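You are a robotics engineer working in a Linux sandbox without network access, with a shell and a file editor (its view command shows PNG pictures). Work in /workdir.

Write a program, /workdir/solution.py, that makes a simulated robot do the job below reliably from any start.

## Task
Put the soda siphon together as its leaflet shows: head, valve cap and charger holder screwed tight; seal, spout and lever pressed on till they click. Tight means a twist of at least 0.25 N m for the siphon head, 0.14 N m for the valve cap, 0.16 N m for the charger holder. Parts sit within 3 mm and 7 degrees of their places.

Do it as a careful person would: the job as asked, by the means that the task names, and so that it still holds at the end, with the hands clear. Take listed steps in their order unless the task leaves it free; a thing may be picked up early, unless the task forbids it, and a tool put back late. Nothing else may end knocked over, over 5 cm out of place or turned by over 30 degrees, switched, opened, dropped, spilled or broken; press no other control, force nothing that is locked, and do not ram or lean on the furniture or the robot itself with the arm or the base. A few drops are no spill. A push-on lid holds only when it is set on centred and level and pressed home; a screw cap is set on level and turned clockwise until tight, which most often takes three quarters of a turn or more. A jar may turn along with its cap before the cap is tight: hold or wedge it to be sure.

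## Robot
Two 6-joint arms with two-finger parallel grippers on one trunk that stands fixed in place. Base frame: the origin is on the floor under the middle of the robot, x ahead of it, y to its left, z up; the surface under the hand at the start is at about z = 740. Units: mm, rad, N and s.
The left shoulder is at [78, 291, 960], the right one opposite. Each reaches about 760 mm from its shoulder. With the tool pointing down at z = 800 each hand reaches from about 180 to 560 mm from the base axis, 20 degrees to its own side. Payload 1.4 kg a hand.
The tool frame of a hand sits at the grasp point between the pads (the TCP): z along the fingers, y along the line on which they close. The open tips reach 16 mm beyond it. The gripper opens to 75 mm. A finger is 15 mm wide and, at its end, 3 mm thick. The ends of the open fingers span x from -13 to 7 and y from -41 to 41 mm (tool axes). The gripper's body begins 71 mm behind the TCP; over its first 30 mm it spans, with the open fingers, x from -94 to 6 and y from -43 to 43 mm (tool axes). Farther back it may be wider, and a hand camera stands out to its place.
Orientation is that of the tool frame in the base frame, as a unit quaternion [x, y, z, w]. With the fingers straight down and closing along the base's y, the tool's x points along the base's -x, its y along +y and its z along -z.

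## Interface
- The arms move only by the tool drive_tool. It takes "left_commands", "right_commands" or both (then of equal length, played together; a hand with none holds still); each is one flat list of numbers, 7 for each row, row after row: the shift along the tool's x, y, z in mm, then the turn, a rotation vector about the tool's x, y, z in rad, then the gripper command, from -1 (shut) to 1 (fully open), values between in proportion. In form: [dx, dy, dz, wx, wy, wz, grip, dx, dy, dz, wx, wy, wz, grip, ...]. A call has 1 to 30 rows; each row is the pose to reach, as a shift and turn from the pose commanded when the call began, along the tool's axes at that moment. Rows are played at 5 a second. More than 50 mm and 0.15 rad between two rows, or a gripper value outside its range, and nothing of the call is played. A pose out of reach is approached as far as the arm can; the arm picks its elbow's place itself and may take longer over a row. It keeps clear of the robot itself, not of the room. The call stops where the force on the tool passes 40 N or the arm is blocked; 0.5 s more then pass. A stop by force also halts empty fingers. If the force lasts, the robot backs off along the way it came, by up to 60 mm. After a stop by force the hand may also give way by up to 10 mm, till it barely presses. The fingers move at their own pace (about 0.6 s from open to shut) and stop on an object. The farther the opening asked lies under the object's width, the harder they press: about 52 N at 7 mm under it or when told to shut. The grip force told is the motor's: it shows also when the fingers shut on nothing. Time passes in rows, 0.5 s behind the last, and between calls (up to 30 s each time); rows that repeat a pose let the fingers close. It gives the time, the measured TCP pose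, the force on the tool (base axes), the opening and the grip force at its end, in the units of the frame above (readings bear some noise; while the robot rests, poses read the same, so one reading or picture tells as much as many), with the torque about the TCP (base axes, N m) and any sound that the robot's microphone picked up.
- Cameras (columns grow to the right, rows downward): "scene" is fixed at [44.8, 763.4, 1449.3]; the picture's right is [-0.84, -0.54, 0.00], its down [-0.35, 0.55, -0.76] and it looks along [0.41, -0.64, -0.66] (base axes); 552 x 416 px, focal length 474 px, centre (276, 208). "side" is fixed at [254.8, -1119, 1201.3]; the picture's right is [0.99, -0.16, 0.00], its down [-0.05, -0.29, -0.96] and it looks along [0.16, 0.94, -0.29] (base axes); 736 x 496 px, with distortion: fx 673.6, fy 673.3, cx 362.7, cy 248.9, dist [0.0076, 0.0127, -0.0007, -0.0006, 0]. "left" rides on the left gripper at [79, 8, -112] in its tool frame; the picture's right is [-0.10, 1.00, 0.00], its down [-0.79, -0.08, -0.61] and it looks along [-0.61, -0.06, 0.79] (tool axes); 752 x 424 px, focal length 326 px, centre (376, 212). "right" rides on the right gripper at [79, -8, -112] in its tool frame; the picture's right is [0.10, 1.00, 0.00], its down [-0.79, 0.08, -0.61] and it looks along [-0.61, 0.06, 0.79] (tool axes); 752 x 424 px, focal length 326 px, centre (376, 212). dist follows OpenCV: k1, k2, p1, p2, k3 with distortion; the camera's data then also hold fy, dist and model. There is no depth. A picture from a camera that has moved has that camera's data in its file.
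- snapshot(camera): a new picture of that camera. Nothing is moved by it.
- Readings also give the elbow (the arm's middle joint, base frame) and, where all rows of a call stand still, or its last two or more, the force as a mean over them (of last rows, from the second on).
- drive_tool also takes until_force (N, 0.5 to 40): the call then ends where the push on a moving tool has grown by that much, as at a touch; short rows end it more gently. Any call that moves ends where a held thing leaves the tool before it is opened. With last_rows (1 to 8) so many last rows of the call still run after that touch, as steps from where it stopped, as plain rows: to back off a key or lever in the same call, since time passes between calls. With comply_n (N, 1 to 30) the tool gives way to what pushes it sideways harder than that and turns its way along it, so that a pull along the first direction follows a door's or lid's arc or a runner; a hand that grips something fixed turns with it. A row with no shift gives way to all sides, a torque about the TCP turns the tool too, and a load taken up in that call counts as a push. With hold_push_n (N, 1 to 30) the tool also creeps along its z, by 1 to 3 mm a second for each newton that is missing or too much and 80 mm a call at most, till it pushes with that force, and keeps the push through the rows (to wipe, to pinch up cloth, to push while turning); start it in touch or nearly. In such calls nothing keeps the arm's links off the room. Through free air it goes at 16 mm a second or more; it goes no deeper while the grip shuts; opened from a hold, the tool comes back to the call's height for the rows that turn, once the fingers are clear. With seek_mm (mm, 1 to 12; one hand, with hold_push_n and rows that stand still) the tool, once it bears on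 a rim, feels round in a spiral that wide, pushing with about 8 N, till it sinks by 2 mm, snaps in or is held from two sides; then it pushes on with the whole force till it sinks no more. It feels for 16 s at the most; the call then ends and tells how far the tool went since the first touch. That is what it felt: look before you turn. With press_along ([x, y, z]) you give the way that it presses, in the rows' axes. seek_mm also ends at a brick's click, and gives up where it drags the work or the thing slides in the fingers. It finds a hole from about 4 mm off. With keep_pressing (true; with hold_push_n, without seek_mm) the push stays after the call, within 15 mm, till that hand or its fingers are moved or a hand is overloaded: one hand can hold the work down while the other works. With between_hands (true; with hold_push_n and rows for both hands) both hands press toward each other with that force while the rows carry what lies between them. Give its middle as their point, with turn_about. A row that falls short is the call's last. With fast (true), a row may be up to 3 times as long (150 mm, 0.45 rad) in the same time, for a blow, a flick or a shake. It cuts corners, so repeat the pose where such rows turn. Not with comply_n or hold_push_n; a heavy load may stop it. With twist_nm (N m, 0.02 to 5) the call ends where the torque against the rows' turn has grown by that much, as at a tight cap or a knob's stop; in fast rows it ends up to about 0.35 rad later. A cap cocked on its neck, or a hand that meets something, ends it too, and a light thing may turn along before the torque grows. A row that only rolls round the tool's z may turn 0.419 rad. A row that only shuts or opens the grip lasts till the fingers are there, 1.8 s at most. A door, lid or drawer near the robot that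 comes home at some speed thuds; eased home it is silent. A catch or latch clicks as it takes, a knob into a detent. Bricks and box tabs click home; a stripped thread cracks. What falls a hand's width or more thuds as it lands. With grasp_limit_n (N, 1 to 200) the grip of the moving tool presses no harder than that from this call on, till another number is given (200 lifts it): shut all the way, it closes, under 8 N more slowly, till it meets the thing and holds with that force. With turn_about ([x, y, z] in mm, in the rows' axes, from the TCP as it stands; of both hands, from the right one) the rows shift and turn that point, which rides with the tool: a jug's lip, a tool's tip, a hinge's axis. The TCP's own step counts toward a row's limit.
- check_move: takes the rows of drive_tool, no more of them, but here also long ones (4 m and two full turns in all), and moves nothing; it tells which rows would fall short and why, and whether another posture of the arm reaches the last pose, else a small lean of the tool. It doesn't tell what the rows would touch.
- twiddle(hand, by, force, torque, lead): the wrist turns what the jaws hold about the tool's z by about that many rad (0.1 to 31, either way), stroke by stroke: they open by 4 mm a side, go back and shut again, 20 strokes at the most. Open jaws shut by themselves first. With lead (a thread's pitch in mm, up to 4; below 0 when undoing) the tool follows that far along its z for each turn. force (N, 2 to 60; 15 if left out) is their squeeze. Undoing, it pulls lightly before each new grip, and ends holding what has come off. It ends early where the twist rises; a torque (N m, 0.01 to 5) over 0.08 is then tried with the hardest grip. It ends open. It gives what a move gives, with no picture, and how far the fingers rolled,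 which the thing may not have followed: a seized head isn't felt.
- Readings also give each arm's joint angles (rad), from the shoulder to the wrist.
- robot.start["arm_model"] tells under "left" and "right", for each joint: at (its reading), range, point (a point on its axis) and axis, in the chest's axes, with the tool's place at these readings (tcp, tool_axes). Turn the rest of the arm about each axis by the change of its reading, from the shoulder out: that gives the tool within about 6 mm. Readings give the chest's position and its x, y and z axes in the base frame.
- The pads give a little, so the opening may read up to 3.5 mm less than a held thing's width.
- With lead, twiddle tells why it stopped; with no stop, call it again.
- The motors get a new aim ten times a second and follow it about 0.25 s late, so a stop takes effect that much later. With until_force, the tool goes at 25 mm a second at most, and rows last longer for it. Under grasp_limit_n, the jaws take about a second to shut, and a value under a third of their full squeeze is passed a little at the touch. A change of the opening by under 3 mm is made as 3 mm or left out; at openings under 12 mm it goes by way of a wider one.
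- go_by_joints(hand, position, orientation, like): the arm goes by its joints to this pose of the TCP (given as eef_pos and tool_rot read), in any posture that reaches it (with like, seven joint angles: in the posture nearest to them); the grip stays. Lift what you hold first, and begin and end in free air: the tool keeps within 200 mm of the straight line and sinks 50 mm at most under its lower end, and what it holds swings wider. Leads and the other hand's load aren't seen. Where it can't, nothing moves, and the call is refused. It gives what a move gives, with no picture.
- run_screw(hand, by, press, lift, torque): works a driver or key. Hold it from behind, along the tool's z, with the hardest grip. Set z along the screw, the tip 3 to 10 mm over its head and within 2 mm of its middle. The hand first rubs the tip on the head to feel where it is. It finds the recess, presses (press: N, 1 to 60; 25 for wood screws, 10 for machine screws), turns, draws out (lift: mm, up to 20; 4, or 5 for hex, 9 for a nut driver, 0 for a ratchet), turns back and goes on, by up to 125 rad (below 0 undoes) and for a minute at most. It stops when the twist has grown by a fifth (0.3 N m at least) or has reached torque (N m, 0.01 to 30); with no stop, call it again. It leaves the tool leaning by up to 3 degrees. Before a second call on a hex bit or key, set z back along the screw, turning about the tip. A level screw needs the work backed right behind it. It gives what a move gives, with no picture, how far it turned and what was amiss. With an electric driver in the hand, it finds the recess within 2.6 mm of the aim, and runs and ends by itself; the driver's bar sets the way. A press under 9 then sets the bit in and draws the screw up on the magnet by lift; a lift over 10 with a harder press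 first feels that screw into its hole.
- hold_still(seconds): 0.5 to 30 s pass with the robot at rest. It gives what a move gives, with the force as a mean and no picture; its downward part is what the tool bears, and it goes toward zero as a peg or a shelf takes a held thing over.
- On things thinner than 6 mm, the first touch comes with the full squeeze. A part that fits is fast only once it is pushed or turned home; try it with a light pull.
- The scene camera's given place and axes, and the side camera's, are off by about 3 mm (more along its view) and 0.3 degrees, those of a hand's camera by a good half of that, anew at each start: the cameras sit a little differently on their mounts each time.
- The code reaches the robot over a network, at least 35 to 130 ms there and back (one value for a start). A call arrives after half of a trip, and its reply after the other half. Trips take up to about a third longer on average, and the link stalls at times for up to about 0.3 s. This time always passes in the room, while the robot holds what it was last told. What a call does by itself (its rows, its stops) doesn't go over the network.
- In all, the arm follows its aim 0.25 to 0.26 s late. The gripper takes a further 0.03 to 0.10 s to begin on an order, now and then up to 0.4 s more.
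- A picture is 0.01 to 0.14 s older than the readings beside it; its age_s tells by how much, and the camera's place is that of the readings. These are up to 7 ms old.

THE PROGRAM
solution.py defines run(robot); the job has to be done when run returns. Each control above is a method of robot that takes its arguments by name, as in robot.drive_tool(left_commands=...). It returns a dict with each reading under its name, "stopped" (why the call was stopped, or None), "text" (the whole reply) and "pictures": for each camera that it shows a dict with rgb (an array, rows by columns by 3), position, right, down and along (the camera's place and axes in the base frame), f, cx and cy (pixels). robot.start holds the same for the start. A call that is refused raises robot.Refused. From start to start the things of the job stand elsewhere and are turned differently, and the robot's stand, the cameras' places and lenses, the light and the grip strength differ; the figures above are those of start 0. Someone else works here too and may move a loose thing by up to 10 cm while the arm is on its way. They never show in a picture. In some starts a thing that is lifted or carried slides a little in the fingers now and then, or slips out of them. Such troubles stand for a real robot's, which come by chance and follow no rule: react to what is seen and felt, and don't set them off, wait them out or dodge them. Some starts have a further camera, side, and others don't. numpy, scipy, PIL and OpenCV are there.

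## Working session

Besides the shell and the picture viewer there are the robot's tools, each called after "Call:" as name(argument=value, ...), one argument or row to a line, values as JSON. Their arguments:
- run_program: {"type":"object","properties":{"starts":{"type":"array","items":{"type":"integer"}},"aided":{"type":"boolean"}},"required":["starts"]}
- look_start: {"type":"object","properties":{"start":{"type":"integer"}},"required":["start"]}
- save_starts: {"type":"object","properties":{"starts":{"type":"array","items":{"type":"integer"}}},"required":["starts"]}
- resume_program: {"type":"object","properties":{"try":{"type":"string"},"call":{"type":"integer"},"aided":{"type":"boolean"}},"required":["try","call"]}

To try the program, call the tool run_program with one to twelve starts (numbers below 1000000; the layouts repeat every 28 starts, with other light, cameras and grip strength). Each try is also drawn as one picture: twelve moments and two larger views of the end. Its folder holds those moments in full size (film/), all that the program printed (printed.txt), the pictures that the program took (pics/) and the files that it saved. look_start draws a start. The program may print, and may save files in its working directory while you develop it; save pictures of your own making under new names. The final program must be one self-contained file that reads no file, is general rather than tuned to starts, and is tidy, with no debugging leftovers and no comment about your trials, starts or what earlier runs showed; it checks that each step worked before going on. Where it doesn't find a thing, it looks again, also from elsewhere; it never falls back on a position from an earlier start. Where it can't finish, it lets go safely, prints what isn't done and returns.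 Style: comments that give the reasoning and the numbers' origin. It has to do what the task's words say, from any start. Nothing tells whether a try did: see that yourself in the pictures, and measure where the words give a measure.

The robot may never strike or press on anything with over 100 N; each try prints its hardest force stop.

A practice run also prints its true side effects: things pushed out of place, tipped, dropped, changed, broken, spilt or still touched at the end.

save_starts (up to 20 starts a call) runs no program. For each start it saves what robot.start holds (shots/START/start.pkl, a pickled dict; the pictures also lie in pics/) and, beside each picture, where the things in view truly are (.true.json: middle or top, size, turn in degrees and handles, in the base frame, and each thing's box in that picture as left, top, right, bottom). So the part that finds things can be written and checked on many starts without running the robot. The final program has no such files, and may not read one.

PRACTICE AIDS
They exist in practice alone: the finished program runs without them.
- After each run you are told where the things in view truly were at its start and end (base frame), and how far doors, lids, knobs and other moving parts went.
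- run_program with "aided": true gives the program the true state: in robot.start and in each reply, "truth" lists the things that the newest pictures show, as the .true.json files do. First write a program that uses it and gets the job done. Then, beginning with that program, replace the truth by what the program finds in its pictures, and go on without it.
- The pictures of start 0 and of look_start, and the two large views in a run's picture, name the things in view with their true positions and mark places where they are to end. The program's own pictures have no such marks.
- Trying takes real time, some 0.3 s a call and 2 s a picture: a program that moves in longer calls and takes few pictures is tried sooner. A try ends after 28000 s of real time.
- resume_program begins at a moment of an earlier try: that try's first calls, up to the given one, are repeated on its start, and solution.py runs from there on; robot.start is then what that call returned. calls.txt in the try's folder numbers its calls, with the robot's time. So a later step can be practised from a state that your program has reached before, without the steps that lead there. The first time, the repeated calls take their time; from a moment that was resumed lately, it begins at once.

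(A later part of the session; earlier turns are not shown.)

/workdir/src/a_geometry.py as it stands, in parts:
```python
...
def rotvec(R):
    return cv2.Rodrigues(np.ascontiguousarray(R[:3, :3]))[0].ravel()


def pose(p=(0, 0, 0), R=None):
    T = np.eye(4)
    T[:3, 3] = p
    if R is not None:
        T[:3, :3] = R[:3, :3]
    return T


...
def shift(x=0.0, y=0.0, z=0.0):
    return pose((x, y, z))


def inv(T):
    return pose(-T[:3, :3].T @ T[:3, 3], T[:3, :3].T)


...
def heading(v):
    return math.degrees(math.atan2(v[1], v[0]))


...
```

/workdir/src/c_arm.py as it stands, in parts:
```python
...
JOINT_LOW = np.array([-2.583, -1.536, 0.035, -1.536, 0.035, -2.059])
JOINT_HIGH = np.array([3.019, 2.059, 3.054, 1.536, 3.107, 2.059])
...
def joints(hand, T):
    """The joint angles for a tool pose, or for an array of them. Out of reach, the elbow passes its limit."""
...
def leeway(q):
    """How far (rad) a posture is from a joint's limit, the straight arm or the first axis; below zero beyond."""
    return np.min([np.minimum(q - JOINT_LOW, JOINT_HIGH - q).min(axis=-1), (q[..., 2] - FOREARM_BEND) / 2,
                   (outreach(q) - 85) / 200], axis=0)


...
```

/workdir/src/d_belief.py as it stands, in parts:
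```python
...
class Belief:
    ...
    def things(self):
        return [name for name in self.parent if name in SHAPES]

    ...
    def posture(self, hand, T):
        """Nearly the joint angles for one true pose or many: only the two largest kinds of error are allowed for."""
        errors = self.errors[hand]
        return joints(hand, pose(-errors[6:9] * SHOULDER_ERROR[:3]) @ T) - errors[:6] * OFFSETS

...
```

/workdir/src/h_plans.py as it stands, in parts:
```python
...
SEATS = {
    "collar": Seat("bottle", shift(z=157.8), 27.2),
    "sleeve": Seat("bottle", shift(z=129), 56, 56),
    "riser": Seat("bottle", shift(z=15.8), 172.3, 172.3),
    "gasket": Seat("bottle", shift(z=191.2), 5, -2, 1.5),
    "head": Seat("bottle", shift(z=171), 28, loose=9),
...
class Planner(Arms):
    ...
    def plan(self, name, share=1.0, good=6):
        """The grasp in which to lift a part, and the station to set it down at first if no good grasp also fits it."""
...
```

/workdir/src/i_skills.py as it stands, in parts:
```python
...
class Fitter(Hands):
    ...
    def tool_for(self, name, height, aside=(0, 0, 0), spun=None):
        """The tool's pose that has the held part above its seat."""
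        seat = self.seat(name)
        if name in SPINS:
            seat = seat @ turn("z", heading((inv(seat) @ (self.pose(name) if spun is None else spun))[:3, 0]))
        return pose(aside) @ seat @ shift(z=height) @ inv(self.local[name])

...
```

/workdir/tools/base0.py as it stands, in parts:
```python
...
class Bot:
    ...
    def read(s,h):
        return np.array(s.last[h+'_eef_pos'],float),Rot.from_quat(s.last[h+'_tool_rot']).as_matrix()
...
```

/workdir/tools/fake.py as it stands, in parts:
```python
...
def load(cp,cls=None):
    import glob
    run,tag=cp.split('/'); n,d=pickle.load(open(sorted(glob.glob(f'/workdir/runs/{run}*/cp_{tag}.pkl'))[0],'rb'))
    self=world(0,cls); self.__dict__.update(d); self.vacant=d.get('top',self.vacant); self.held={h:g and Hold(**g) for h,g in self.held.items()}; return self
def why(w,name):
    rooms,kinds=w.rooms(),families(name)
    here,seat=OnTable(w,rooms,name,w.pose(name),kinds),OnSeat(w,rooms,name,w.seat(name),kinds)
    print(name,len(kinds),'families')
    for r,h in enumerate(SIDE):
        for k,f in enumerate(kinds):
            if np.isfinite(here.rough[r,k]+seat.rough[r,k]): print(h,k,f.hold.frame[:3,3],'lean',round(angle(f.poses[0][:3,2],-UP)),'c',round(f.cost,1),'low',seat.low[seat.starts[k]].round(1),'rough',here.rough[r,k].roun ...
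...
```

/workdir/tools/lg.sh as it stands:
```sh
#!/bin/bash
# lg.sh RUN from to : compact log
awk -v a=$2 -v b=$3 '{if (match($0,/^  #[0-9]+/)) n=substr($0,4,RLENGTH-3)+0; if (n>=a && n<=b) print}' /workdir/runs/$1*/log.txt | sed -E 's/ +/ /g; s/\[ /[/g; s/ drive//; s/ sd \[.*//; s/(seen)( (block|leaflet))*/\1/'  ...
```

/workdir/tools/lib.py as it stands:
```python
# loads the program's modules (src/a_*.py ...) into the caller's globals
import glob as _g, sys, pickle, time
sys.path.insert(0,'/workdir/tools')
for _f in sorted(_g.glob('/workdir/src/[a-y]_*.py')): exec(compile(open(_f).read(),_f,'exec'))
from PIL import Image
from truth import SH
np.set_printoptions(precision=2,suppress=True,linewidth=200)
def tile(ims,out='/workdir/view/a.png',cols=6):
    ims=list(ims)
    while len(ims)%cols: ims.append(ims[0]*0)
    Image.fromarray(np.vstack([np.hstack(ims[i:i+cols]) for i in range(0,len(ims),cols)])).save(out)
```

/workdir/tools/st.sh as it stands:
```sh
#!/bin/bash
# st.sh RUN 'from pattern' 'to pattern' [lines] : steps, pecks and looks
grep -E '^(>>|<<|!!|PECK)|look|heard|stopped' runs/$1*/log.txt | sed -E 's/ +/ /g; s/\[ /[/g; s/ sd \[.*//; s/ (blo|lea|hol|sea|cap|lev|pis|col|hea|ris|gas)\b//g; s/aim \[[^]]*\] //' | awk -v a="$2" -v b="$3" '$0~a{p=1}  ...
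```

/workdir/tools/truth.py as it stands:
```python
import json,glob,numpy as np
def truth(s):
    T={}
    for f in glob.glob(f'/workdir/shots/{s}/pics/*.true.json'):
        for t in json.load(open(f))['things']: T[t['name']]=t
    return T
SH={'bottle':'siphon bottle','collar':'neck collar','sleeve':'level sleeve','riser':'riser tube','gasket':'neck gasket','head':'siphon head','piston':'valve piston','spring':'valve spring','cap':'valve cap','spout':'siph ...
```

```bash
cd /workdir; export OPENBLAS_NUM_THREADS=1; for r in 046_start2902 046_start2903; do echo == $r; tools/st.sh $r 'mount spout' 'mount seal' 60 150 | grep -v 'look\|watch'; tools/st.sh $r 'mount lever' 'XXX' 90 150 | grep -v 'look\|watch'; done; ls runs/046_start2902/cp_* runs/046_start2903/cp_* | xargs -n1 basename | tr '\n' ' '
```

```text
== 046_start2902
>> mount spout
>> orient spout
>> pick spout
>> set_down spout
>> pick spout
>> carry spout
>> insert spout
!! insert the left arm can't reach where it should
!! mount the left arm can't reach where it should
>> back_off
>> recover
>> mount spout
>> carry spout
>> set_down spout
!! carry the spout can't be fitted as it was held
!! mount the spout can't be fitted as it was held
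>> back_off
>> recover
>> mount spout
>> orient spout
>> pick spout
>> set_down spout
>> pick spout
>> set_down spout
>> pick spout
>> set_down spout
!! mount the spout doesn't come to lie as it should
>> back_off
>> recover
>> seek bottle
>> mount lever
>> orient lever
>> pick lever
>> carry lever
>> insert lever
PECK lever False from [-1.96 1.53 15.33 0.03 -0.03] to [0.04 -0.22 9.59 -0.33 -0.46]
PECK lever True from [-0.24 1.56 15.49 -0.16 0.07] to [-0.58 -0.04 2.66 0.19 0.43]
>> release lever
>> sits lever
<< sits True False
<< release lever [0.8 2.1 1. -1.7 -2.3] yaw -10.6 {'lever': ([374.0, -72.0, 972.0], [947.0, 997.0], 4, -29.0), 'head': ([399.0, -65.0, 942.0], [911.0,
>> press lever
>> straighten lever right
>> push right
 #1555 2749.8 drive r n2 [4.27 1.25 1.9 -0.01 0.02 0.01 -1. ] -> [393.7, -41.6, 995.1] F [-1.8, -0.2, 10.5] M [0.09, -0.24, -0.05] w 14.6 51.2 ['heard
<< push None True
<< press lever [0.3 -0.3 -0.9 -0.3 1.1] yaw -0.7 {'lever': ([388.0, -75.0, 973.0], [951.0, 995.0], 0, -7.0), 'head': ([399.0, -65.0, 942.0], [911.0, 9
>> back_off
== 046_start2903
>> mount spout
>> orient spout
>> pick spout
>> carry spout
>> insert spout
PECK spout False from [0.05 0.17 16.9 0.33 0.44] to [1.37 -0.85 11.12 0.09 0.72]
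PECK spout False from [-0.92 0.17 14.85 0.41 -0.09] to [-0.06 -0.52 11.19 0.4 -0.09]
PECK spout False from [0.5 -0.01 14.39 0.42 -0.32] to [0.41 -0.21 11.34 0.02 0.02]
PECK spout False from [-0.94 -0.13 13.05 0.54 -0.11] to [1.34 -0.38 11.3 -0.18 0.61]
PECK spout False from [-0.64 -0.39 16.64 0.4 0.38] to [0.07 -0.44 11.97 0.32 0.4 ]
PECK spout False from [0.5 0.14 15.97 0.06 -0.02] to [0.85 -1.55 11.6 -0.21 0.17]
PECK spout False from [-0. 1.32 16.32 0.14 0.27] to [-0.11 0.02 11.73 0.15 0.26]
PECK spout False from [-0.84 0.38 14.68 0.37 -0.07] to [-0.11 -1.76 11.41 -0.25 0.51]
PECK spout False from [1.03 1. 15.19 0.55 -0.32] to [1.65 -0.41 10.5 0.19 0.04]
PECK spout True from [-1.83 0.5 14.65 0.65 -0.07] to [-0.22 0.87 3.01 0.61 0.05]
>> release spout
>> sits spout
<< sits True False
<< release spout [-0.5 0.2 4.1 -3.2 -2.6] yaw 12.4 {'spout': ([288.0, 29.0, 969.0], [947.0, 991.0], 7, 42.0), 'head': ([334.0, 83.0, 942.0], [911.0, 9
>> press spout
>> straighten spout right
>> mount lever
>> orient lever
>> pick lever
>> carry lever
>> insert lever
PECK lever True from [1.18 0.22 15.3 0.2 0.12] to [0.99 0.09 2.97 0.21 0.22]
>> release lever
>> sits lever
<< sits True False
<< release lever [-0.1 0.8 2. 3.9 -3.5] yaw 1.4 {'lever': ([335.0, 71.0, 971.0], [945.0, 998.0], 6, 39.0), 'head': ([333.0, 86.0, 942.0], [911.0, 973.
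>> press lever
>> straighten lever left
!! straighten the lever doesn't come to point the right way
!! press the lever doesn't come to point the right way
!! mount the lever doesn't come to point the right way
>> back_off
>> recover
>> mount lever
>> press lever
>> straighten lever left
>> push left
 #1338 2417.7 drive l n3 [3.4 -0.41 1.41 0. 0.02 -0. -1. ] -> [306.9, 94.5, 1000.5] F [-2.2, 2.8, 12.3] M [0.08, 0.29, -0.04] w 14.6 57.2 ['heard: sna
<< push None True
<< press lever [0.5 0.3 -0.5 -0.5 -0.3] yaw 1.0 {'lever': ([333.0, 72.0, 973.0], [951.0, 995.0], 0, 39.0), 'head': ([333.0, 86.0, 942.0], [911.0, 973.
>> back_off
cp_1012_mount_spout.pkl cp_1031_insert_spout.pkl cp_1052_press_spout.pkl cp_1090_mount_seal.pkl cp_1104_mount_seal.pkl cp_1120_insert_seal.pkl cp_112_mount_sleeve.pkl cp_1140_press_seal.pkl cp_1169_mount_charger.pkl cp_1191_insert_charger.pkl cp_1260_mount_holder.pkl cp_1279_insert_holder.pkl cp_130_insert_sleeve.pkl cp_1324_screw_holder.pkl cp_1463_mount_lever.pkl cp_1487_insert_lever.pkl cp_1519_press_lever.pkl cp_162_mount_riser.pkl cp_216_insert_riser.pkl cp_304_mount_gasket.pkl cp_323_insert_gasket.pkl cp_34_move_bottle_.pkl cp_359_mount_gasket.pkl cp_382_insert_gasket.pkl cp_437_mount_head.pkl cp_458_insert_head.pkl cp_498_screw_head.pkl cp_606_mount_piston.pkl cp_622_insert_piston.pkl cp_647_mount_spring.pkl cp_65_mount_collar.pkl cp_666_insert_spring.pkl cp_691_mount_cap.pkl cp_699_mount_cap.pkl cp_720_insert_cap.pkl cp_752_screw_cap.pkl cp_81_insert_collar.pkl cp_871_mount_spout.pkl cp_917_insert_spout.pkl cp_926_mount_spout.pkl cp_939_mount_spout.pkl cp_1003_mount_charger.pkl cp_1021_insert_charger.pkl cp_1043_mount_holder.pkl cp_1060_insert_holder.pkl cp_1102_screw_holder.pkl cp_112_mount_sleeve.pkl cp_1228_mount_lever.pkl cp_1255_insert_lever.pkl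 cp_1276_press_lever.pkl cp_1312_mount_lever.pkl cp_1312_press_lever.pkl cp_134_insert_sleeve.pkl cp_165_mount_riser.pkl cp_185_insert_riser.pkl cp_247_mount_gasket.pkl cp_271_insert_gasket.pkl cp_290_mount_head.pkl cp_310_insert_head.pkl cp_349_screw_head.pkl cp_40_move_bottle_.pkl cp_455_mount_piston.pkl cp_475_insert_piston.pkl cp_500_mount_spring.pkl cp_524_insert_spring.pkl cp_549_mount_cap.pkl cp_566_insert_cap.pkl cp_587_screw_cap.pkl cp_65_mount_collar.pkl cp_715_mount_spout.pkl cp_742_insert_spout.pkl cp_84_insert_collar.pkl cp_852_press_spout.pkl cp_889_mount_spout.pkl cp_889_press_spout.pkl cp_920_mount_seal.pkl cp_942_insert_seal.pkl cp_977_press_seal.pkl 
```

```bash
cd /workdir; export OPENBLAS_NUM_THREADS=1; cp -r src /tmp/src_bak8; cat > /tmp/e1.py <<'E'
exec(open('/workdir/tools/fake.py').read())
np.set_printoptions(precision=1,suppress=True,linewidth=200)
w=load('046_start2902/691_mount_cap'); print(w.pose('cap'), w.pose('bottle')[:3,3]); why(w,'cap')
w2=load('046_start2902/699_mount_cap'); print(w2.pose('cap')); why(w2,'cap')
for m in w.things():
    if np.linalg.norm(w.pose(m)[:2,3]-w.pose('cap')[:2,3])<250: print(m,w.pose(m)[:3,3],w2.pose(m)[:3,3])
w=load('046_start2902/917_insert_spout'); h=w.parent['spout']
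print(h,w.held[h],np.degrees(w.q[h]), leeway(w.q[h]), inv(w.local['spout']))
for z in (25,21,15,10,3): 
    q=w.posture(h,w.tool_for('spout',z)); print(z,np.degrees(q),leeway(q)*100)
print(np.degrees(JOINT_LOW),np.degrees(JOINT_HIGH))
E
python /tmp/e1.py; tools/lg.sh 046_start2902 900 927 200
```

```text
[[   1.    -0.     0.   551.5]
 [  -0.    -1.     0.  -468.4]
 [   0.    -0.    -1.   755. ]
 [   0.     0.     0.     1. ]] [380.9 -79.8 740.2]
cap 108 families
[[   1.     0.    -0.   552.6]
 [  -0.     1.    -0.  -467.4]
 [   0.     0.     1.   740. ]
 [   0.     0.     0.     1. ]]
cap 108 families
right 30 [0. 0. 9.] lean 70 c 0.0 low 4.5 rough 1.4 0.3 best inf 1.2
right 31 [0. 0. 9.] lean 70 c 0.6 low 4.5 rough 1.4 0.3 best inf 1.1
right 32 [0. 0. 9.] lean 70 c 1.1 low 4.5 rough 1.4 0.3 best inf 1.0
right 33 [0. 0. 9.] lean 60 c 0.0 low 4.5 rough 1.0 0.3 best inf 1.0
right 34 [0. 0. 9.] lean 60 c 0.6 low 4.5 rough 1.0 0.3 best inf 0.9
right 35 [0. 0. 9.] lean 60 c 1.1 low 4.5 rough 1.0 0.3 best inf 0.9
right 36 [0. 0. 9.] lean 50 c 0.0 low 4.5 rough 0.7 0.3 best inf 1.0
right 37 [0. 0. 9.] lean 50 c 0.6 low 4.5 rough 0.7 0.3 best inf 0.9
right 38 [0. 0. 9.] lean 50 c 1.1 low 4.5 rough 0.7 0.3 best inf 0.9
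right 39 [0. 0. 9.] lean 40 c 0.0 low 4.5 rough 0.5 0.3 best inf 0.9
right 40 [0. 0. 9.] lean 40 c 0.6 low 4.5 rough 0.5 0.3 best 1.3 0.9
right 41 [0. 0. 9.] lean 40 c 1.1 low 4.5 rough 0.5 0.3 best 1.3 0.9
right 42 [0. 0. 9.] lean 30 c 0.0 low 4.5 rough 0.3 0.4 best inf 5.1
right 43 [0. 0. 9.] lean 30 c 0.6 low 4.5 rough 0.3 0.5 best 1.1 1.1
right 44 [0. 0. 9.] lean 30 c 1.1 low 4.5 rough 0.3 0.5 best 1.1 1.1
right 45 [0. 0. 9.] lean 20 c 0.0 low 4.5 rough 0.1 0.9 best inf 1.6
right 46 [0. 0. 9.] lean 20 c 0.6 low 4.5 rough 0.1 1.0 best 0.9 1.6
right 47 [0. 0. 9.] lean 20 c 1.1 low 4.5 rough 0.1 0.9 best 0.9 1.5
right 48 [0. 0. 9.] lean 10 c 0.0 low 4.5 rough 0.1 1.6 best inf 2.2
right 49 [0. 0. 9.] lean 10 c 0.6 low 4.5 rough 0.1 1.7 best 0.9 2.4
right 50 [0. 0. 9.] lean 10 c 1.1 low 4.5 rough 0.1 1.9 best 0.9 2.4
right 55 [0. 0. 9.] lean 10 c 0.6 low 4.5 rough 0.6 2.1 best 1.4 2.7
right 56 [0. 0. 9.] lean 10 c 1.1 low 4.5 rough 0.6 2.2 best 1.4 2.8
right 58 [0. 0. 9.] lean 20 c 0.6 low 4.5 rough 0.1 0.3 best 0.9 0.9
right 59 [0. 0. 9.] lean 20 c 1.1 low 4.5 rough 0.1 0.3 best 0.9 0.8
right 61 [0. 0. 9.] lean 30 c 0.6 low 4.5 rough 0.3 0.3 best 1.1 0.9
right 62 [0. 0. 9.] lean 30 c 1.1 low 4.5 rough 0.3 0.3 best 1.1 0.9
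right 64 [0. 0. 9.] lean 40 c 0.6 low 4.5 rough 0.5 0.3 best 1.3 0.9
right 65 [0. 0. 9.] lean 40 c 1.1 low 4.5 rough 0.5 0.3 best 1.3 0.9
right 67 [0. 0. 9.] lean 50 c 0.6 low 4.5 rough 0.7 0.3 best 1.5 0.9
right 68 [0. 0. 9.] lean 50 c 1.1 low 4.5 rough 0.7 0.3 best 1.5 0.9
right 70 [0. 0. 9.] lean 60 c 0.6 low 4.5 rough 1.0 0.3 best inf 0.9
right 71 [0. 0. 9.] lean 60 c 1.1 low 4.5 rough 1.0 0.3 best inf 0.9
right 72 [0. 0. 9.] lean 70 c 0.0 low 4.5 rough 1.3 0.3 best inf 0.9
right 73 [0. 0. 9.] lean 70 c 0.6 low 4.5 rough 1.3 0.3 best inf 0.9
right 74 [0. 0. 9.] lean 70 c 1.1 low 4.5 rough 1.3 0.3 best inf 0.9
seal [ 500.9 -403.5  740. ] [ 501.  -403.5  740. ]
cap [ 551.5 -468.4  755. ] [ 552.6 -467.4  740. ]
lever [ 423.2 -290.7  748.7] [ 423.3 -290.8  748.7]
spout [ 498.1 -289.8  748.3] [ 498.1 -290.1  748.3]
left Hold(frame=array([[ 1.,  0.,  0.,  0.],
       [ 0.,  1.,  0.,  0.],
       [ 0.,  0.,  1., 10.],
       [ 0.,  0.,  0.,  1.]]), width=15.4, round=True, cost=0.0) [ 35.4  20.2 129.5 -58.   36.   -1.2] 0.524 [[ 0.  -1.   0.  -0.1]
 [-0.   0.   1.  -9.1]
 [-1.  -0.  -0.  10.6]
 [ 0.   0.   0.   1. ]]
25 [ 35.3  19.2 129.8 -55.9  36.7  -2.1] 56.06947634075392
21 [ 35.3  19.9 130.  -56.8  36.7  -2.1] 54.40812941259945
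15 [ 35.3  21.  130.4 -58.3  36.7  -2.1] 51.92401857214395
10 [ 35.3  21.9 130.6 -59.4  36.7  -2.1] 49.862472574550544
3 [ 35.3  23.2 131.  -61.1  36.7  -2.1] 46.99182754874207
[-148.  -88.    2.  -88.    2. -118.] [173. 118. 175.  88. 178. 118.]
 #900 1568.1 r n10 [183.59 2.16 57.04 -0. 0.5 0.01 -0.22] -> [304.7, -425.4, 1029.6] F [2.3, -2.2, 3.0] M [0.05, 0.04, 0.03] w 28.9 0.2 
 #901 1573.0 l n21 [131.69 -343.05 197.75 0.07 0.24 1.09 1. ] -> [378.5, 83.2, 807.5] F [-3.4, 2.0, 0.0] M [0.05, 0.02, -0.03] w 74.6 0.1 
 #902 1574.0 l n2 [-0.73 -0.76 2.39 0. -0. -0. 1. ] -> [378.2, 82.7, 804.9] F [-1.9, 1.8, 1.6] M [0.01, 0.0, -0.02] w 74.6 0.0 
 #903 look l seen SPOUT 
 #904 1578.2 l n3 [0. 0. 0. 0. 0. 0. -0.22] -> [378.3, 82.5, 804.0] F [0.1, 0.9, 1.3] M [0.02, 0.01, -0.01] w 29.6 0.2 
 #905 1579.6 l n4 [-2.4 -0.37 25.94 -0. 0.01 -0.01 -0.22] -> [377.5, 81.3, 778.1] F [-2.6, 3.0, 2.0] M [0.0, -0.02, -0.01] w 29.6 0.1 
 #906 look l seen SPOUT 
 #907 1581.6 l n5 [-2.08 0.79 18.19 -0. -0. -0.01 -0.22] -> [379.2, 81.0, 760.1] F [0.4, -0.1, 1.9] M [0.01, 0.06, -0.03] w 29.6 0.0 
 #908 1582.5 l n2 [0.77 0.03 0.28 0. 0. 0. -0.22] -> [378.4, 81.9, 759.0] F [0.7, -0.7, 0.8] M [0.0, 0.05, -0.01] w 29.6 0.0 
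 #909 1583.9 l n3 [0. 0. 0. 0. 0. 0. -1.] {'grasp_limit_n': 200} -> [378.3, 81.6, 759.0] F [0.6, -0.9, 1.8] M [-0.04, 0.0, -0.02] w 15.0 50.9 
 #910 1585.7 l n6 [2.15 0.03 -24.85 0. -0. 0. -1. ] -> [378.8, 81.8, 781.1] F [0.7, -0.6, -1.9] M [0.01, -0.01, -0.03] w 15.0 50.7 
 #911 look l seen SPOUT | spout rel [25.02 162.43 -179.25 48.7 -30.13]
>> carry spout
 #912 1590.1 l n8 [-31.62 -1.42 -165.38 0. -0.18 0. -1. ] -> [417.9, 55.5, 942.3] F [0.1, -0.6, -1.4] M [-0.01, -0.01, -0.01] w 14.9 51.2 
 #913 1593.5 l n14 [-67. -54.48 -83.67 0.54 -0.79 0.21 -1. ] -> [436.4, -21.7, 1032.0] F [-1.5, -0.7, -1.6] M [0.05, 0.0, 0.06] w 15.0 51.0 
 #914 1596.7 l n13 [-16.92 -85.5 -80.98 0.4 -0.45 0.49 -1. ] -> [356.6, -2.8, 1117.6] F [2.7, -1.2, 0.7] M [-0.03, 0.05, 0.06] w 15.0 51.1 
 #915 1598.8 l n8 [140.38 0.78 73.87 0. 0. 0. -1. ] -> [355.2, -74.0, 977.0] F [-2.4, 2.5, -1.5] M [-0.05, -0.05, -0.02] w 15.0 51.1 
>> watch left 25.884067567929833
 #916 1600.9 r n3 [0. 0. 0. 0. 0. 0. 1.] -> [305.0, -425.8, 1028.9] F [-2.9, 1.8, -1.5] M [0.05, 0.04, -0.01] w 75.0 0.0 
 #917 1605.0 r n17 [164.11 246.39 43.47 -0.82 -0.04 0.39 1. ] -> [287.6, -137.7, 950.0] F [1.8, -1.1, 1.8] M [-0.05, 0.02, 0.0] w 75.0 0.1 
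CHECKPOINT 917_insert_spout 917
>> insert spout
 #918 look l seen HEAD cap SPOUT | spout rel [-2.06 -2. 26.75 -0.9 -6.32]
 #919 look r seen HEAD col hol cap lev SPOUT | spout rel [-1.6 -1.71 26.01 -3.45 -4.55]
 #920 1610.5 l n14 [4.81 4.25 -1.64 0.08 -0.09 -0.06 -1. ] -> [362.1, -73.5, 972.3] F [-2.7, 1.0, 1.1] M [0.04, 0.0, 0.05] w 15.0 51.0 
 #921 1611.9 l n4 [5.55 -2.52 -0.86 0.01 -0.01 -0.01 -1. ] -> [359.4, -72.7, 967.2] F [-1.0, -1.0, 1.7] M [-0.04, -0.02, 0.06] w 15.0 51.1 
 #922 look l seen HEAD cap SPOUT | spout rel [-2.49 -0.15 15.81 0.32 -0.28]
 #923 look r seen HEAD col hol cap lev SPOUT | spout rel [-2.07 0.75 15.98 -1.19 -4.83]
!! insert the left arm can't reach where it should
!! mount the left arm can't reach where it should
>> back_off
 #924 1618.5 r n17 [-233.98 -68.23 -174.33 0.81 0.05 -0.39 1. ] -> [303.4, -424.8, 1030.6] F [-2.7, 1.8, -2.2] M [0.05, -0.05, 0.0] w 75.0 0.1 
 #925 1619.6 l n3 [0. 0. 0. 0. 0. 0. -1.] -> [359.4, -72.5, 966.8] F [-0.8, -0.6, 0.9] M [0.02, 0.02, 0.02] w 15.0 50.7 
 #926 1620.8 l n3 [-5.9 -0.35 0.41 0. 0. 0. -1. ] -> [359.2, -72.4, 971.7] F [1.0, -0.1, -3.1] M [-0.04, -0.06, 0.03] w 15.0 50.6 
>> recover
CHECKPOINT 926_mount_spout 926
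>> mount spout
>> carry spout
>> set_down spout
 #927 1625.7 l n4 [-59.71 -3.68 4.57 0. 0. 0. -1. ] -> [358.8, -72.4, 1032.1] F [0.2, -0.2, -2.5] M [-0.04, -0.08, 0.01] w 15.0 51.1 
```

```bash
cd /workdir; cat src/c_arm.py src/d_belief.py
```

```text
# ---------------------------------------------------------------------------
# The arms. Link lengths and joint ranges are those of robot.start["arm_model"].
# ---------------------------------------------------------------------------

SIDE = {"left": 1, "right": -1}
OTHER = {"left": "right", "right": "left"}
UPPER_ARM, FOREARM, FOREARM_BEND, WRIST = 264.0, math.hypot(245, 60), math.atan2(60, 245), 74.0
WRIST_TO_TCP = np.array([44.0, 0.0, 166.3])
JOINT_LOW = np.array([-2.583, -1.536, 0.035, -1.536, 0.035, -2.059])
JOINT_HIGH = np.array([3.019, 2.059, 3.054, 1.536, 3.107, 2.059])
DOWN = np.diag([-1.0, 1.0, -1.0, 1.0])  # fingers straight down, camera on the robot's side
OPEN = 75.0


def shoulder(hand):
    return np.array([60.0, 300.0 * SIDE[hand], 960.0])


def chain(hand, q):
    """The tool's pose, and a point and the axis of each joint."""
    side = SIDE[hand]
    q1, q2, q3, q4, q5, q6 = np.degrees(q)
    one = pose(shoulder(hand)) @ turn("z", -side * q1)
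    two = one @ shift(x=20) @ turn("y", q2)
    three = two @ shift(z=UPPER_ARM) @ turn("y", q3 - 90)
    four = three @ shift(245, 0, 60) @ turn("y", q4 - 90)
    five = four @ shift(z=-WRIST) @ turn("x", side * (q5 - 90))
    points = np.array([T[:3, 3] for T in (one, two, three, four, five, five)])
    axes = np.array([-side * UP, one[:3, 1], one[:3, 1], one[:3, 1], side * four[:3, 0], side * five[:3, 2]])
    return five @ turn("z", side * q6) @ DOWN @ pose(WRIST_TO_TCP), points, axes


def joints(hand, T):
    """The joint angles for a tool pose, or for an array of them. Out of reach, the elbow passes its limit."""
    side = SIDE[hand]
    x, y, z = np.moveaxis(T[..., :3, 3] - T[..., :3, :3] @ WRIST_TO_TCP - shoulder(hand), -1, 0)
    bearing = np.arctan2(y, x)
    c, s, M = np.cos(bearing), np.sin(bearing), np.moveaxis(T @ DOWN, (-2, -1), (0, 1))
    ahead, across = c * M[0] + s * M[1], c * M[1] - s * M[0]
    pitch, lean = np.arctan2(ahead[2], M[2, 2]), np.arcsin(np.clip(-across[2], -1, 1))
    out, up = np.hypot(x, y) - 20 + WRIST * np.sin(pitch), z + WRIST * np.cos(pitch)
    cosine = (out ** 2 + up ** 2 - UPPER_ARM ** 2 - FOREARM ** 2) / (2 * UPPER_ARM * FOREARM)
    elbow = np.arccos(np.clip(cosine, -1, 1)) - 2 * np.maximum(cosine - 1, 0)
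    q2 = np.arctan2(out, up) - np.arctan2(FOREARM * np.sin(elbow), UPPER_ARM + FOREARM * np.cos(elbow))
    q3 = elbow + FOREARM_BEND
    return np.stack([-side * bearing, q2, q3, pitch - q2 - q3 + np.pi, np.pi / 2 + side * lean,
                     side * np.arctan2(across[0], across[1])], axis=-1)


def outreach(q):
    """How far the wrist is from the first joint's axis, near which the arm would have to swing round."""
    _, q2, q3, q4, _, _ = np.moveaxis(q, -1, 0)
    return 20 + UPPER_ARM * np.sin(q2) + FOREARM * np.sin(q2 + q3 - FOREARM_BEND) + WRIST * np.sin(q2 + q3 + q4)


def leeway(q):
    """How far (rad) a posture is from a joint's limit, the straight arm or the first axis; below zero beyond."""
    return np.min([np.minimum(q - JOINT_LOW, JOINT_HIGH - q).min(axis=-1), (q[..., 2] - FOREARM_BEND) / 2,
                   (outreach(q) - 85) / 200], axis=0)


# N m per rad by which each joint is commanded beyond where it stands, measured by pressing on the table.
# The two large joints are set lower than that, for what the links give besides.
STIFFNESS = np.array([400, 260, 220, 14, 12.5, 9])


def leading(hand, T, force):
    """The pose to command so that the fingertips, held at T, push with a force."""
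    if not force.any():
        return T
    q = joints(hand, T)
    _, points, axes = chain(hand, q)
    return chain(hand, q + np.cross(axes, apply(T, (0, 0, 12)) - points) @ force / 1000 / STIFFNESS)[0]


# One sigma of each joint's offset (rad), and of the shoulder's place (mm) and tilt (rad).
OFFSETS, SHOULDER_ERROR = np.array([0.01, 0.012, 0.02, 0.03, 0.03, 0.03]), np.array([7, 2, 2, 0.003, 0.01, 0.003])
# The joints give under the gripper's weight by about so many rad for each 100 mm of its lever, give or take half.
SAG, SAG_TERMS = np.array([0, 0.0025, 0.003, 0.012, 0.012, 0.012]), slice(30, 36)


def error_terms(hand, q):
    """The ways in which the tool may truly lie off its reading: twists about the base origin, one sigma each.

    The sizes come from comparing pictures with readings in many postures: every joint has an offset
    of 1 to 2 degrees and a smaller share that grows with its angle, the wrist sags under the
    gripper, and the shoulder may sit up to a centimetre off.
    """
    T, points, axes = chain(hand, q)
    spins = np.hstack([np.cross(points, axes), axes])
    swung = q - (0, 0.5, 1.5, 0.8, 1.57, 0)
    weight = np.cross(apply(T, (-30, 0, -100)) - points, -UP) / 100
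    sag = (weight * axes).sum(axis=1)
    factors = [OFFSETS, 0.008 * np.sin(swung), 0.008 * (1 - np.cos(swung)), 0.002 * np.sin(2 * swung),
               sag * SAG / 2]
    terms = [spins * f[:, None] for f in factors]
    terms.insert(1, adjoint(pose(shoulder(hand))).T * SHOULDER_ERROR[:, None])
    terms.append(adjoint(T).T * np.array([1, 1, 1, 0.002, 0.002, 0.002])[:, None])
    return np.vstack(terms).T


def camera_mount(hand):
    """Where the hand's camera sits in the tool frame, from the task."""
    s = SIDE[hand]
    right, along = unit(np.array([-0.0965 * s, 0.9953, 0.0008 * s])), unit(np.array([-0.6096, -0.0598 * s, 0.7905]))
    down = unit(np.cross(along, right))
    return pose((79.3, 8 * s, -112.2), np.c_[np.cross(down, along), down, along])


# A finger's sections as (z, x of its back, thickness), measured in pictures; its front lies at x = 6.
FINGER_SECTIONS = [(16, -3.4, 1.9), (8.8, -11.7, 3.8), (-12.3, -26.6, 7.5), (-38, -43.9, 18.3), (-54, -64, 25),
                   (-71, -94, 25)]


def finger_blocks(side):
    def section(z, back, thick):
        return [(6, 0, z), (6, side * thick, z), (back, 0, z), (back, side * min(thick, 3), z)]
    return [Block(ROBOT, section(*a) + section(*b)) for a, b in zip(FINGER_SECTIONS, FINGER_SECTIONS[1:])]


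def palm_solids(hand):
    """The gripper's body, its motors, and the camera on its stalk, as the other hand's camera shows them."""
    return [box(ROBOT, (-100, 8), (-48, 48), (-92, -68)), ring(ROBOT, 0, 31, -200, -92, (-44, 0, 0)),
            box(ROBOT, (-14, 75), (-12, 12), (-130, -120)),
            Block(ROBOT, apply(camera_mount(hand), box(ROBOT, (-15, 15), (-15, 15), (-28, -1)).corners))]


FINGERS = {side: Shape(*finger_blocks(side), step=3) for side in (-1, 1)}
FINGERTIPS = {side: Shape(*finger_blocks(side)[:3]) for side in (-1, 1)}
PALMS = {hand: Shape(*palm_solids(hand), step=10) for hand in SIDE}

# The plate that carries the arms, the mast and the shoulders, as check_move feels them.
TRUNK = Shape(box(ROBOT, (-20, 150), (-460, 460), (780, 848)), box(ROBOT, (-20, 45), (-70, 70), (848, 1400)),
              *[ring(ROBOT, 0, 50, 848, 1000, shoulder(hand) * (1, 1, 0)) for hand in SIDE], step=14)
TRUNK_TREE = cKDTree(TRUNK.skin)


def gripper(hand, T, opening):
    """The (shape, pose) bodies of a hand."""
    return [(FINGERS[side], T @ shift(y=side * opening / 2)) for side in (-1, 1)] + [(PALMS[hand], T)]


def limbs(hand, q):
    """Middles and radii of balls that cover the forearm, the wrist and the motor that stands out from it."""
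    _, points, axes = chain(hand, q)
    return (np.vstack([np.linspace(points[2], points[3], 7), points[4] + np.outer((0, 40, 75), SIDE[hand] * axes[4])]),
            np.r_[np.linspace(75, 42, 7), 40, 42, 44])


# ---------------------------------------------------------------------------
# What is known: one Kalman filter over the errors of both arms and the poses of all things
# ---------------------------------------------------------------------------

def sigmas(mm, degrees):
    """Six standard deviations of a twist, from one or three each for shift and turn."""
    return np.r_[np.broadcast_to(mm, 3), np.radians(np.broadcast_to(degrees, 3))]


# What error_terms leaves unexplained: about a millimetre, alike in postures within half a radian.
DRIFT, DRIFT_SPAN = sigmas(0.9, 0.2), 0.8


class Belief:
    """A tree of frames. Each hangs on a parent (None is the table) and has six error states, a twist in itself.

    Every picture ties a camera to the things it shows, so the arms' errors are learnt as the job goes
    on, and the pose of a held part against its seat ends up far better known than either alone.
    """

    def __init__(self):
        self.parent, self.local, self.index = {}, {}, {}
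        self.read, self.q, self.terms, self.errors = {}, {}, {}, {}
        self.P = np.zeros((0, 0))
        for hand in SIDE:
            count = error_terms(hand, JOINT_LOW).shape[1]
            self.errors[hand] = np.zeros(count)
            self.errors[hand][SAG_TERMS] = 2
            self.reserve(hand + " arm", np.eye(count))
            self.add(hand, hand + " arm", pose(), np.diag(DRIFT ** 2))
            self.add(hand + " eye", hand, camera_mount(hand), np.diag(sigmas(1.7, 0.2) ** 2))

    def reserve(self, name, spread):
        if name not in self.index:
            self.index[name] = slice(len(self.P), len(self.P) + len(spread))
            self.P = np.pad(self.P, (0, len(spread)))
        own = self.index[name]
        self.P[own, :] = self.P[:, own] = 0
        self.P[own, own] = spread

    def add(self, name, parent, local, spread):
        self.parent[name], self.local[name] = parent, local
        self.reserve(name, spread)

    def things(self):
        return [name for name in self.parent if name in SHAPES]

    def root(self, name):
        """The hand that carries a thing, or the lowest thing of its stack."""
        while name not in SIDE and self.parent[name]:
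            name = self.parent[name]
        return name

    def note(self, hand, T, q):
        """Takes in a reading of an arm."""
        if hand in self.q:
            keep, own = math.exp(-np.linalg.norm(q - self.q[hand]) / DRIFT_SPAN), self.index[hand]
            self.local[hand] = blend(pose(), self.local[hand], keep)
            self.P[own, :] *= keep
            self.P[:, own] *= keep
            self.P[own, own] += np.diag(DRIFT ** 2) * (1 - keep ** 2)
        self.read[hand], self.q[hand], self.terms[hand] = T, q, error_terms(hand, q)

    def corrected(self, hand, T, terms):
        shift_, turn_ = np.split(terms @ self.errors[hand], 2)
        return nudge(T, np.r_[shift_ + np.cross(turn_, T[:3, 3]), turn_])

    def reading_for(self, hand, goal):
        """What the arm will read when its tool truly is at the goal."""
        T = goal
        for _ in range(3):
            true = self.corrected(hand, T, error_terms(hand, joints(hand, T))) @ self.local[hand]
            T = nudge(T, gap(true, goal))
        return T

    def posture(self, hand, T):
        """Nearly the joint angles for one true pose or many: only the two largest kinds of error are allowed for."""
        errors = self.errors[hand]
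        return joints(hand, pose(-errors[6:9] * SHOULDER_ERROR[:3]) @ T) - errors[:6] * OFFSETS

    def pose(self, name):
        if name is None:
            return pose()
        if name.endswith(" arm"):
            hand = name.split()[0]
            return self.corrected(hand, self.read[hand], self.terms[hand])
        return self.pose(self.parent[name]) @ self.local[name]

    def jacobian(self, name):
        """From the error states to the frame's twist about the base origin."""
        J = np.zeros((6, len(self.P)))
        while name and not name.endswith(" arm"):
            J[:, self.index[name]] = adjoint(self.pose(name))
            name = self.parent[name]
        if name:
            J[:, self.index[name]] = self.terms[name.split()[0]]
        return J

    def relative(self, name, other, frame=None):
        """From the error states to a frame's twist against another, told in the given frame or its own."""
        return adjoint(inv(self.pose(name) if frame is None else frame)) @ (self.jacobian(name) - self.jacobian(other))

    def spread(self, name, other, frame=None):
        H = self.relative(name, other, frame)
        return H @ self.P @ H.T

    def learn(self, H, information, pull):
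        """Takes in a measurement of H times the errors, given as its information matrix and vector."""
        PH = self.P @ H.T
        gain = PH @ np.linalg.inv(np.eye(len(H)) + information @ H @ PH)
        self.P -= gain @ information @ PH.T
        self.P = (self.P + self.P.T) / 2
        change = gain @ pull
        for name in self.parent:
            self.local[name] = moved(self.local[name], change[self.index[name]])
        for hand in SIDE:
            self.errors[hand] += change[self.index[hand + " arm"]]

    def loosen(self, name, noise, frame=None):
        """Admits that a frame may have moved, by six sigmas told in the given frame or its own."""
        A = np.eye(6) if frame is None else adjoint(inv(self.pose(name)) @ frame)
        self.P[self.index[name], self.index[name]] += A @ np.diag(noise ** 2) @ A.T

    def hang(self, name, parent, T, frame, kept, noise):
        """Hangs a thing on a new parent at pose T. Its errors along the kept axes of a frame stay, the others end."""
        rows = adjoint(inv(T) @ frame) @ np.diag(kept) @ self.relative(name, parent, frame)
        own, across = self.index[name], rows @ self.P
        itself = across @ rows.T
        self.P[own, :], self.P[:, own] = across, across.T
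        self.P[own, own] = itself
        self.parent[name], self.local[name] = parent, inv(self.pose(parent)) @ T
        self.loosen(name, noise, frame)
```

```bash
cd /workdir; export OPENBLAS_NUM_THREADS=1; cat tools/zm.py | head -30; rm -f view/a.png; python tools/zm.py spout 110 046_start2902:911,918,919,922,923; cat > /tmp/e2.py <<'E'
exec(open('/workdir/tools/fake.py').read())
np.set_printoptions(precision=1,suppress=True,linewidth=200)
for n in (911,918,919,922,923):
    d=pickle.load(open(f'/workdir/runs/046_start2902/o{n:04d}.pkl','rb'))
    P=d[2]; H=d[3]['left'][0]; G=inv(H)@P['spout']; print(n,G[:3,3],np.degrees(rotvec(inv(G0)@G)) if n>911 else '', heading(P['head'][:3,0]), heading(P['spout'][:3,0]))
    if n==911: G0=G
    seat=P['head']@SEATS['spout'].T; q=joints('left',seat@shift(z=15)@inv(G)); print('   ',np.degrees(q),leeway(q)*100)
E
python /tmp/e2.py
```

```text
# zm.py part mm RUN:n .. : raw zoomed crops round a part (believed outline dotted), 5 a row
exec(open('/workdir/tools/lib.py').read())
import glob
part,size=sys.argv[1],float(sys.argv[2]); ims=[]; K=300; dots='-d' in sys.argv
for a in [a for a in sys.argv[3:] if ':' in a]:
  r,ns=a.split(':'); d=glob.glob(f'/workdir/runs/*{r}*')[-1] if '_' not in r else glob.glob(f'/workdir/runs/{r}*')[0]
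  for n in map(int,ns.split(',')):
    hand,T,P,G,seen=pickle.load(open(f'{d}/o{n:04d}.pkl','rb'))[:5]
    pic=Picture(dict(rgb=np.array(Image.open(f'{d}/r{n:04d}.png').convert('RGB')),f=326.2,cx=376,cy=212),T)
    m,_,z=part.partition('@'); W=apply(P[m],(0,0,float(z)) if z else SHAPES[m].middle); c=pic.project(W); k=K/size*apply(inv(T),W)[2]/326
    up=pic.project(W+UP)-c; ang=math.atan2(up[0],-up[1]); R=k*np.array([[math.cos(ang),math.sin(ang)],[-math.sin(ang),math.cos(ang)]]); M=np.c_[R,K/2-R@c]
    im=cv2.warpAffine(pic.rgb,M,(K,K),flags=cv2.INTER_CUBIC); im=(255*(im/255.)**.75).astype(np.uint8)
    if dots:
        others=[(SHAPES[o],P[o]) for o in P if o!=m]+[b for h in G for b in gripper(h,*G[h])]
        for q in Outline(pic,SHAPES[m],P[m],others).uv@R.T+M[:,2]: cv2.circle(im,(int(q[0]*16),int(q[1]*16)),14,(255,0,255),-1,cv2.LINE_AA,4)
    cv2.putText(im,f'{d[-4:]}:{n}{hand[0]} {seen.get(m)}',(3,14),0,.5,(255,255,0),1); ims.append(im)
ims+=[np.zeros_like(ims[0])]*(-len(ims)%5 if len(ims)>5 else 0)
Image.fromarray(np.vstack([np.hstack(ims[i:i+5]) for i in range(0,len(ims),5)])).save('/workdir/view/a.png')
911 [10.6  0.1  9.2]  1.5551760969645065 -121.76406111820364
    [ 36.7  19.8 132.5 -62.3  37.6   0.2] 44.7829892456896
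918 [10.2  0.1  8. ] [-7.1  0.2  0.9] 1.3121088405481092 -178.3243539348657
    [ 35.6  27.7 133.5 -83.5  36.   10.2] 7.950931528347249
919 [11.   0.5  7.5] [-5.2  2.9  5.3] 1.225176536624365 -174.04100315026682
    [ 34.5  27.8 129.9 -78.3  30.3  12. ] 16.873451201108168
922 [11.4  0.1  6.2] [-5.9  2.6  5.6] 1.1926295095840465 -178.68154560770108
    [ 34.5  28.7 129.5 -80.2  30.   12.8] 13.628912518297609
923 [11.1  0.4  5.2] [-10.5   3.9   4.9] 1.2295633962640276 -179.45894085710808
    [ 34.5  33.8 129.7 -93.9  32.   21. ] -10.314853547230252
```

View /workdir/view/a.png

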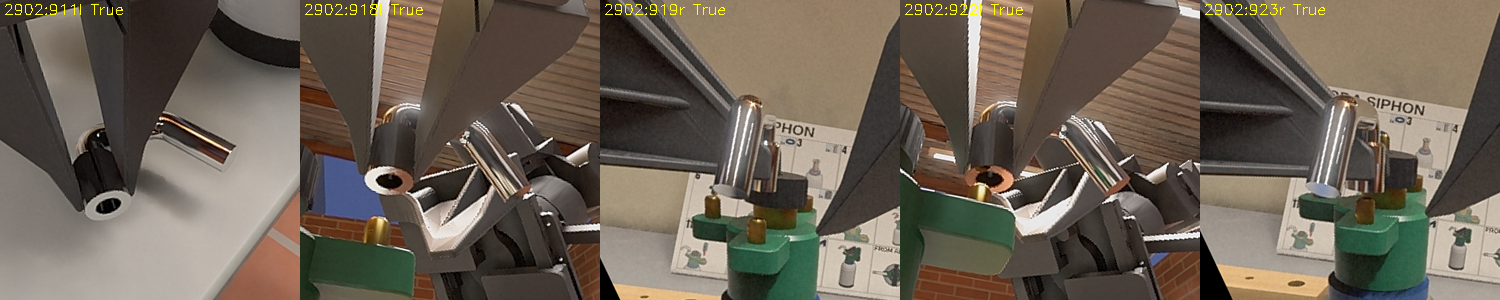

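```bash
cd /workdir; export OPENBLAS_NUM_THREADS=1; cat > /tmp/e3.py <<'E'
exec(open('/workdir/tools/fake.py').read())
np.set_printoptions(precision=1,suppress=True,linewidth=200)
import glob
for f in sorted(glob.glob('/workdir/runs/046_start2902/o*.pkl')):
    n=int(f[-8:-4])
    if 871<n<1032:
        d=pickle.load(open(f,'rb')); T=d[2]['spout']; print(n,d[0][0],d[4].get('spout'),T[:3,3],'x',T[:3,0]*100,'y',T[:3,1]*100, 'head',round(heading(d[2]['head'][:3,0])))
w=load('046_start2902/939_mount_spout')
for good in (6,12,99):
    g,stop=w.plan('spout',1,good); print(good,g and (g.hand,g.cost),stop and (stop.T[:3,3],stop.T[:3,0],stop.T[:3,1]))
E
python /tmp/e3.py | awk 'NR%2==1 || NR>36'
```

```text
877 r True [ 497.9 -292.7  748.3] x [-17.1  98.5  -1.2] y [   2.2   -0.8 -100. ] head 2
886 r True [ 499.4 -288.7  771.6] x [-17.   98.5  -1. ] y [   1.2   -0.8 -100. ] head 2
896 r True [366.7  78.8 748.3] x [-53.4 -84.5  -0.1] y [ -2.6   1.8 -99.9] head 2
906 l True [367.8  77.4 748.5] x [-52.  -85.4  -0.7] y [ -2.7   2.5 -99.9] head 2
918 l True [342.1 -86.1 976.6] x [-99.9  -2.9  -1.9] y [  3.1 -99.3 -11. ] head 1
922 l True [341.2 -83.9 965.7] x [-100.    -2.3    0.5] y [   2.3 -100.    -0.5] head 1
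932 l True [390.9  68.2 783.6] x [-100.     0.2   -0.2] y [   0.2    0.4 -100. ] head 1
943 l True [392.7  68.1 748.6] x [-99.9   4.9  -1.4] y [  1.5   3.3 -99.9] head 1
953 l True [392.2  68.8 773.3] x [-99.8   1.6  -5.8] y [  5.9   3.2 -99.8] head 1
961 l True [391.5  67.  748.5] x [-99.7   7.6  -0.8] y [  1.1   3.1 -99.9] head 1
968 l True [392.2  65.8 748.5] x [-99.1  13.5  -0.6] y [  1.1   3.3 -99.9] head 1
975 l True [398.5  56.7 780.6] x [-86.6  49.9  -2.4] y [  4.3   2.7 -99.9] head 1
985 l True [396.9  54.5 748.6] x [-84.3  53.8  -1.2] y [  2.8   2.2 -99.9] head 1
995 l True [397.7  55.7 772.8] x [-82.3  56.7  -1. ] y [  7.6   9.2 -99.3] head 1
1005 l True [491.  227.8 748.4] x [-100.     0.6    0.1] y [ -0.1   3.7 -99.9] head 1
1012 r None [491.1 227.8 748.4] x [-100.     0.6    0.1] y [ -0.1   3.7 -99.9] head 1
1021 l True [489.2 227.8 748.3] x [-100.     0.2    0.1] y [ -0.1   3.3 -99.9] head 1
6 ('left', np.float64(1.8976664744412743)) (array([443.5, 219.3, 748.4]), array([ 0.5, -0.9,  0. ]), array([-0., -0., -1.]))
99 ('left', np.float64(1.8154679724058675)) (array([353.5, 189.3, 748.4]), array([ 0.5, -0.9,  0. ]), array([-0., -0., -1.]))
```

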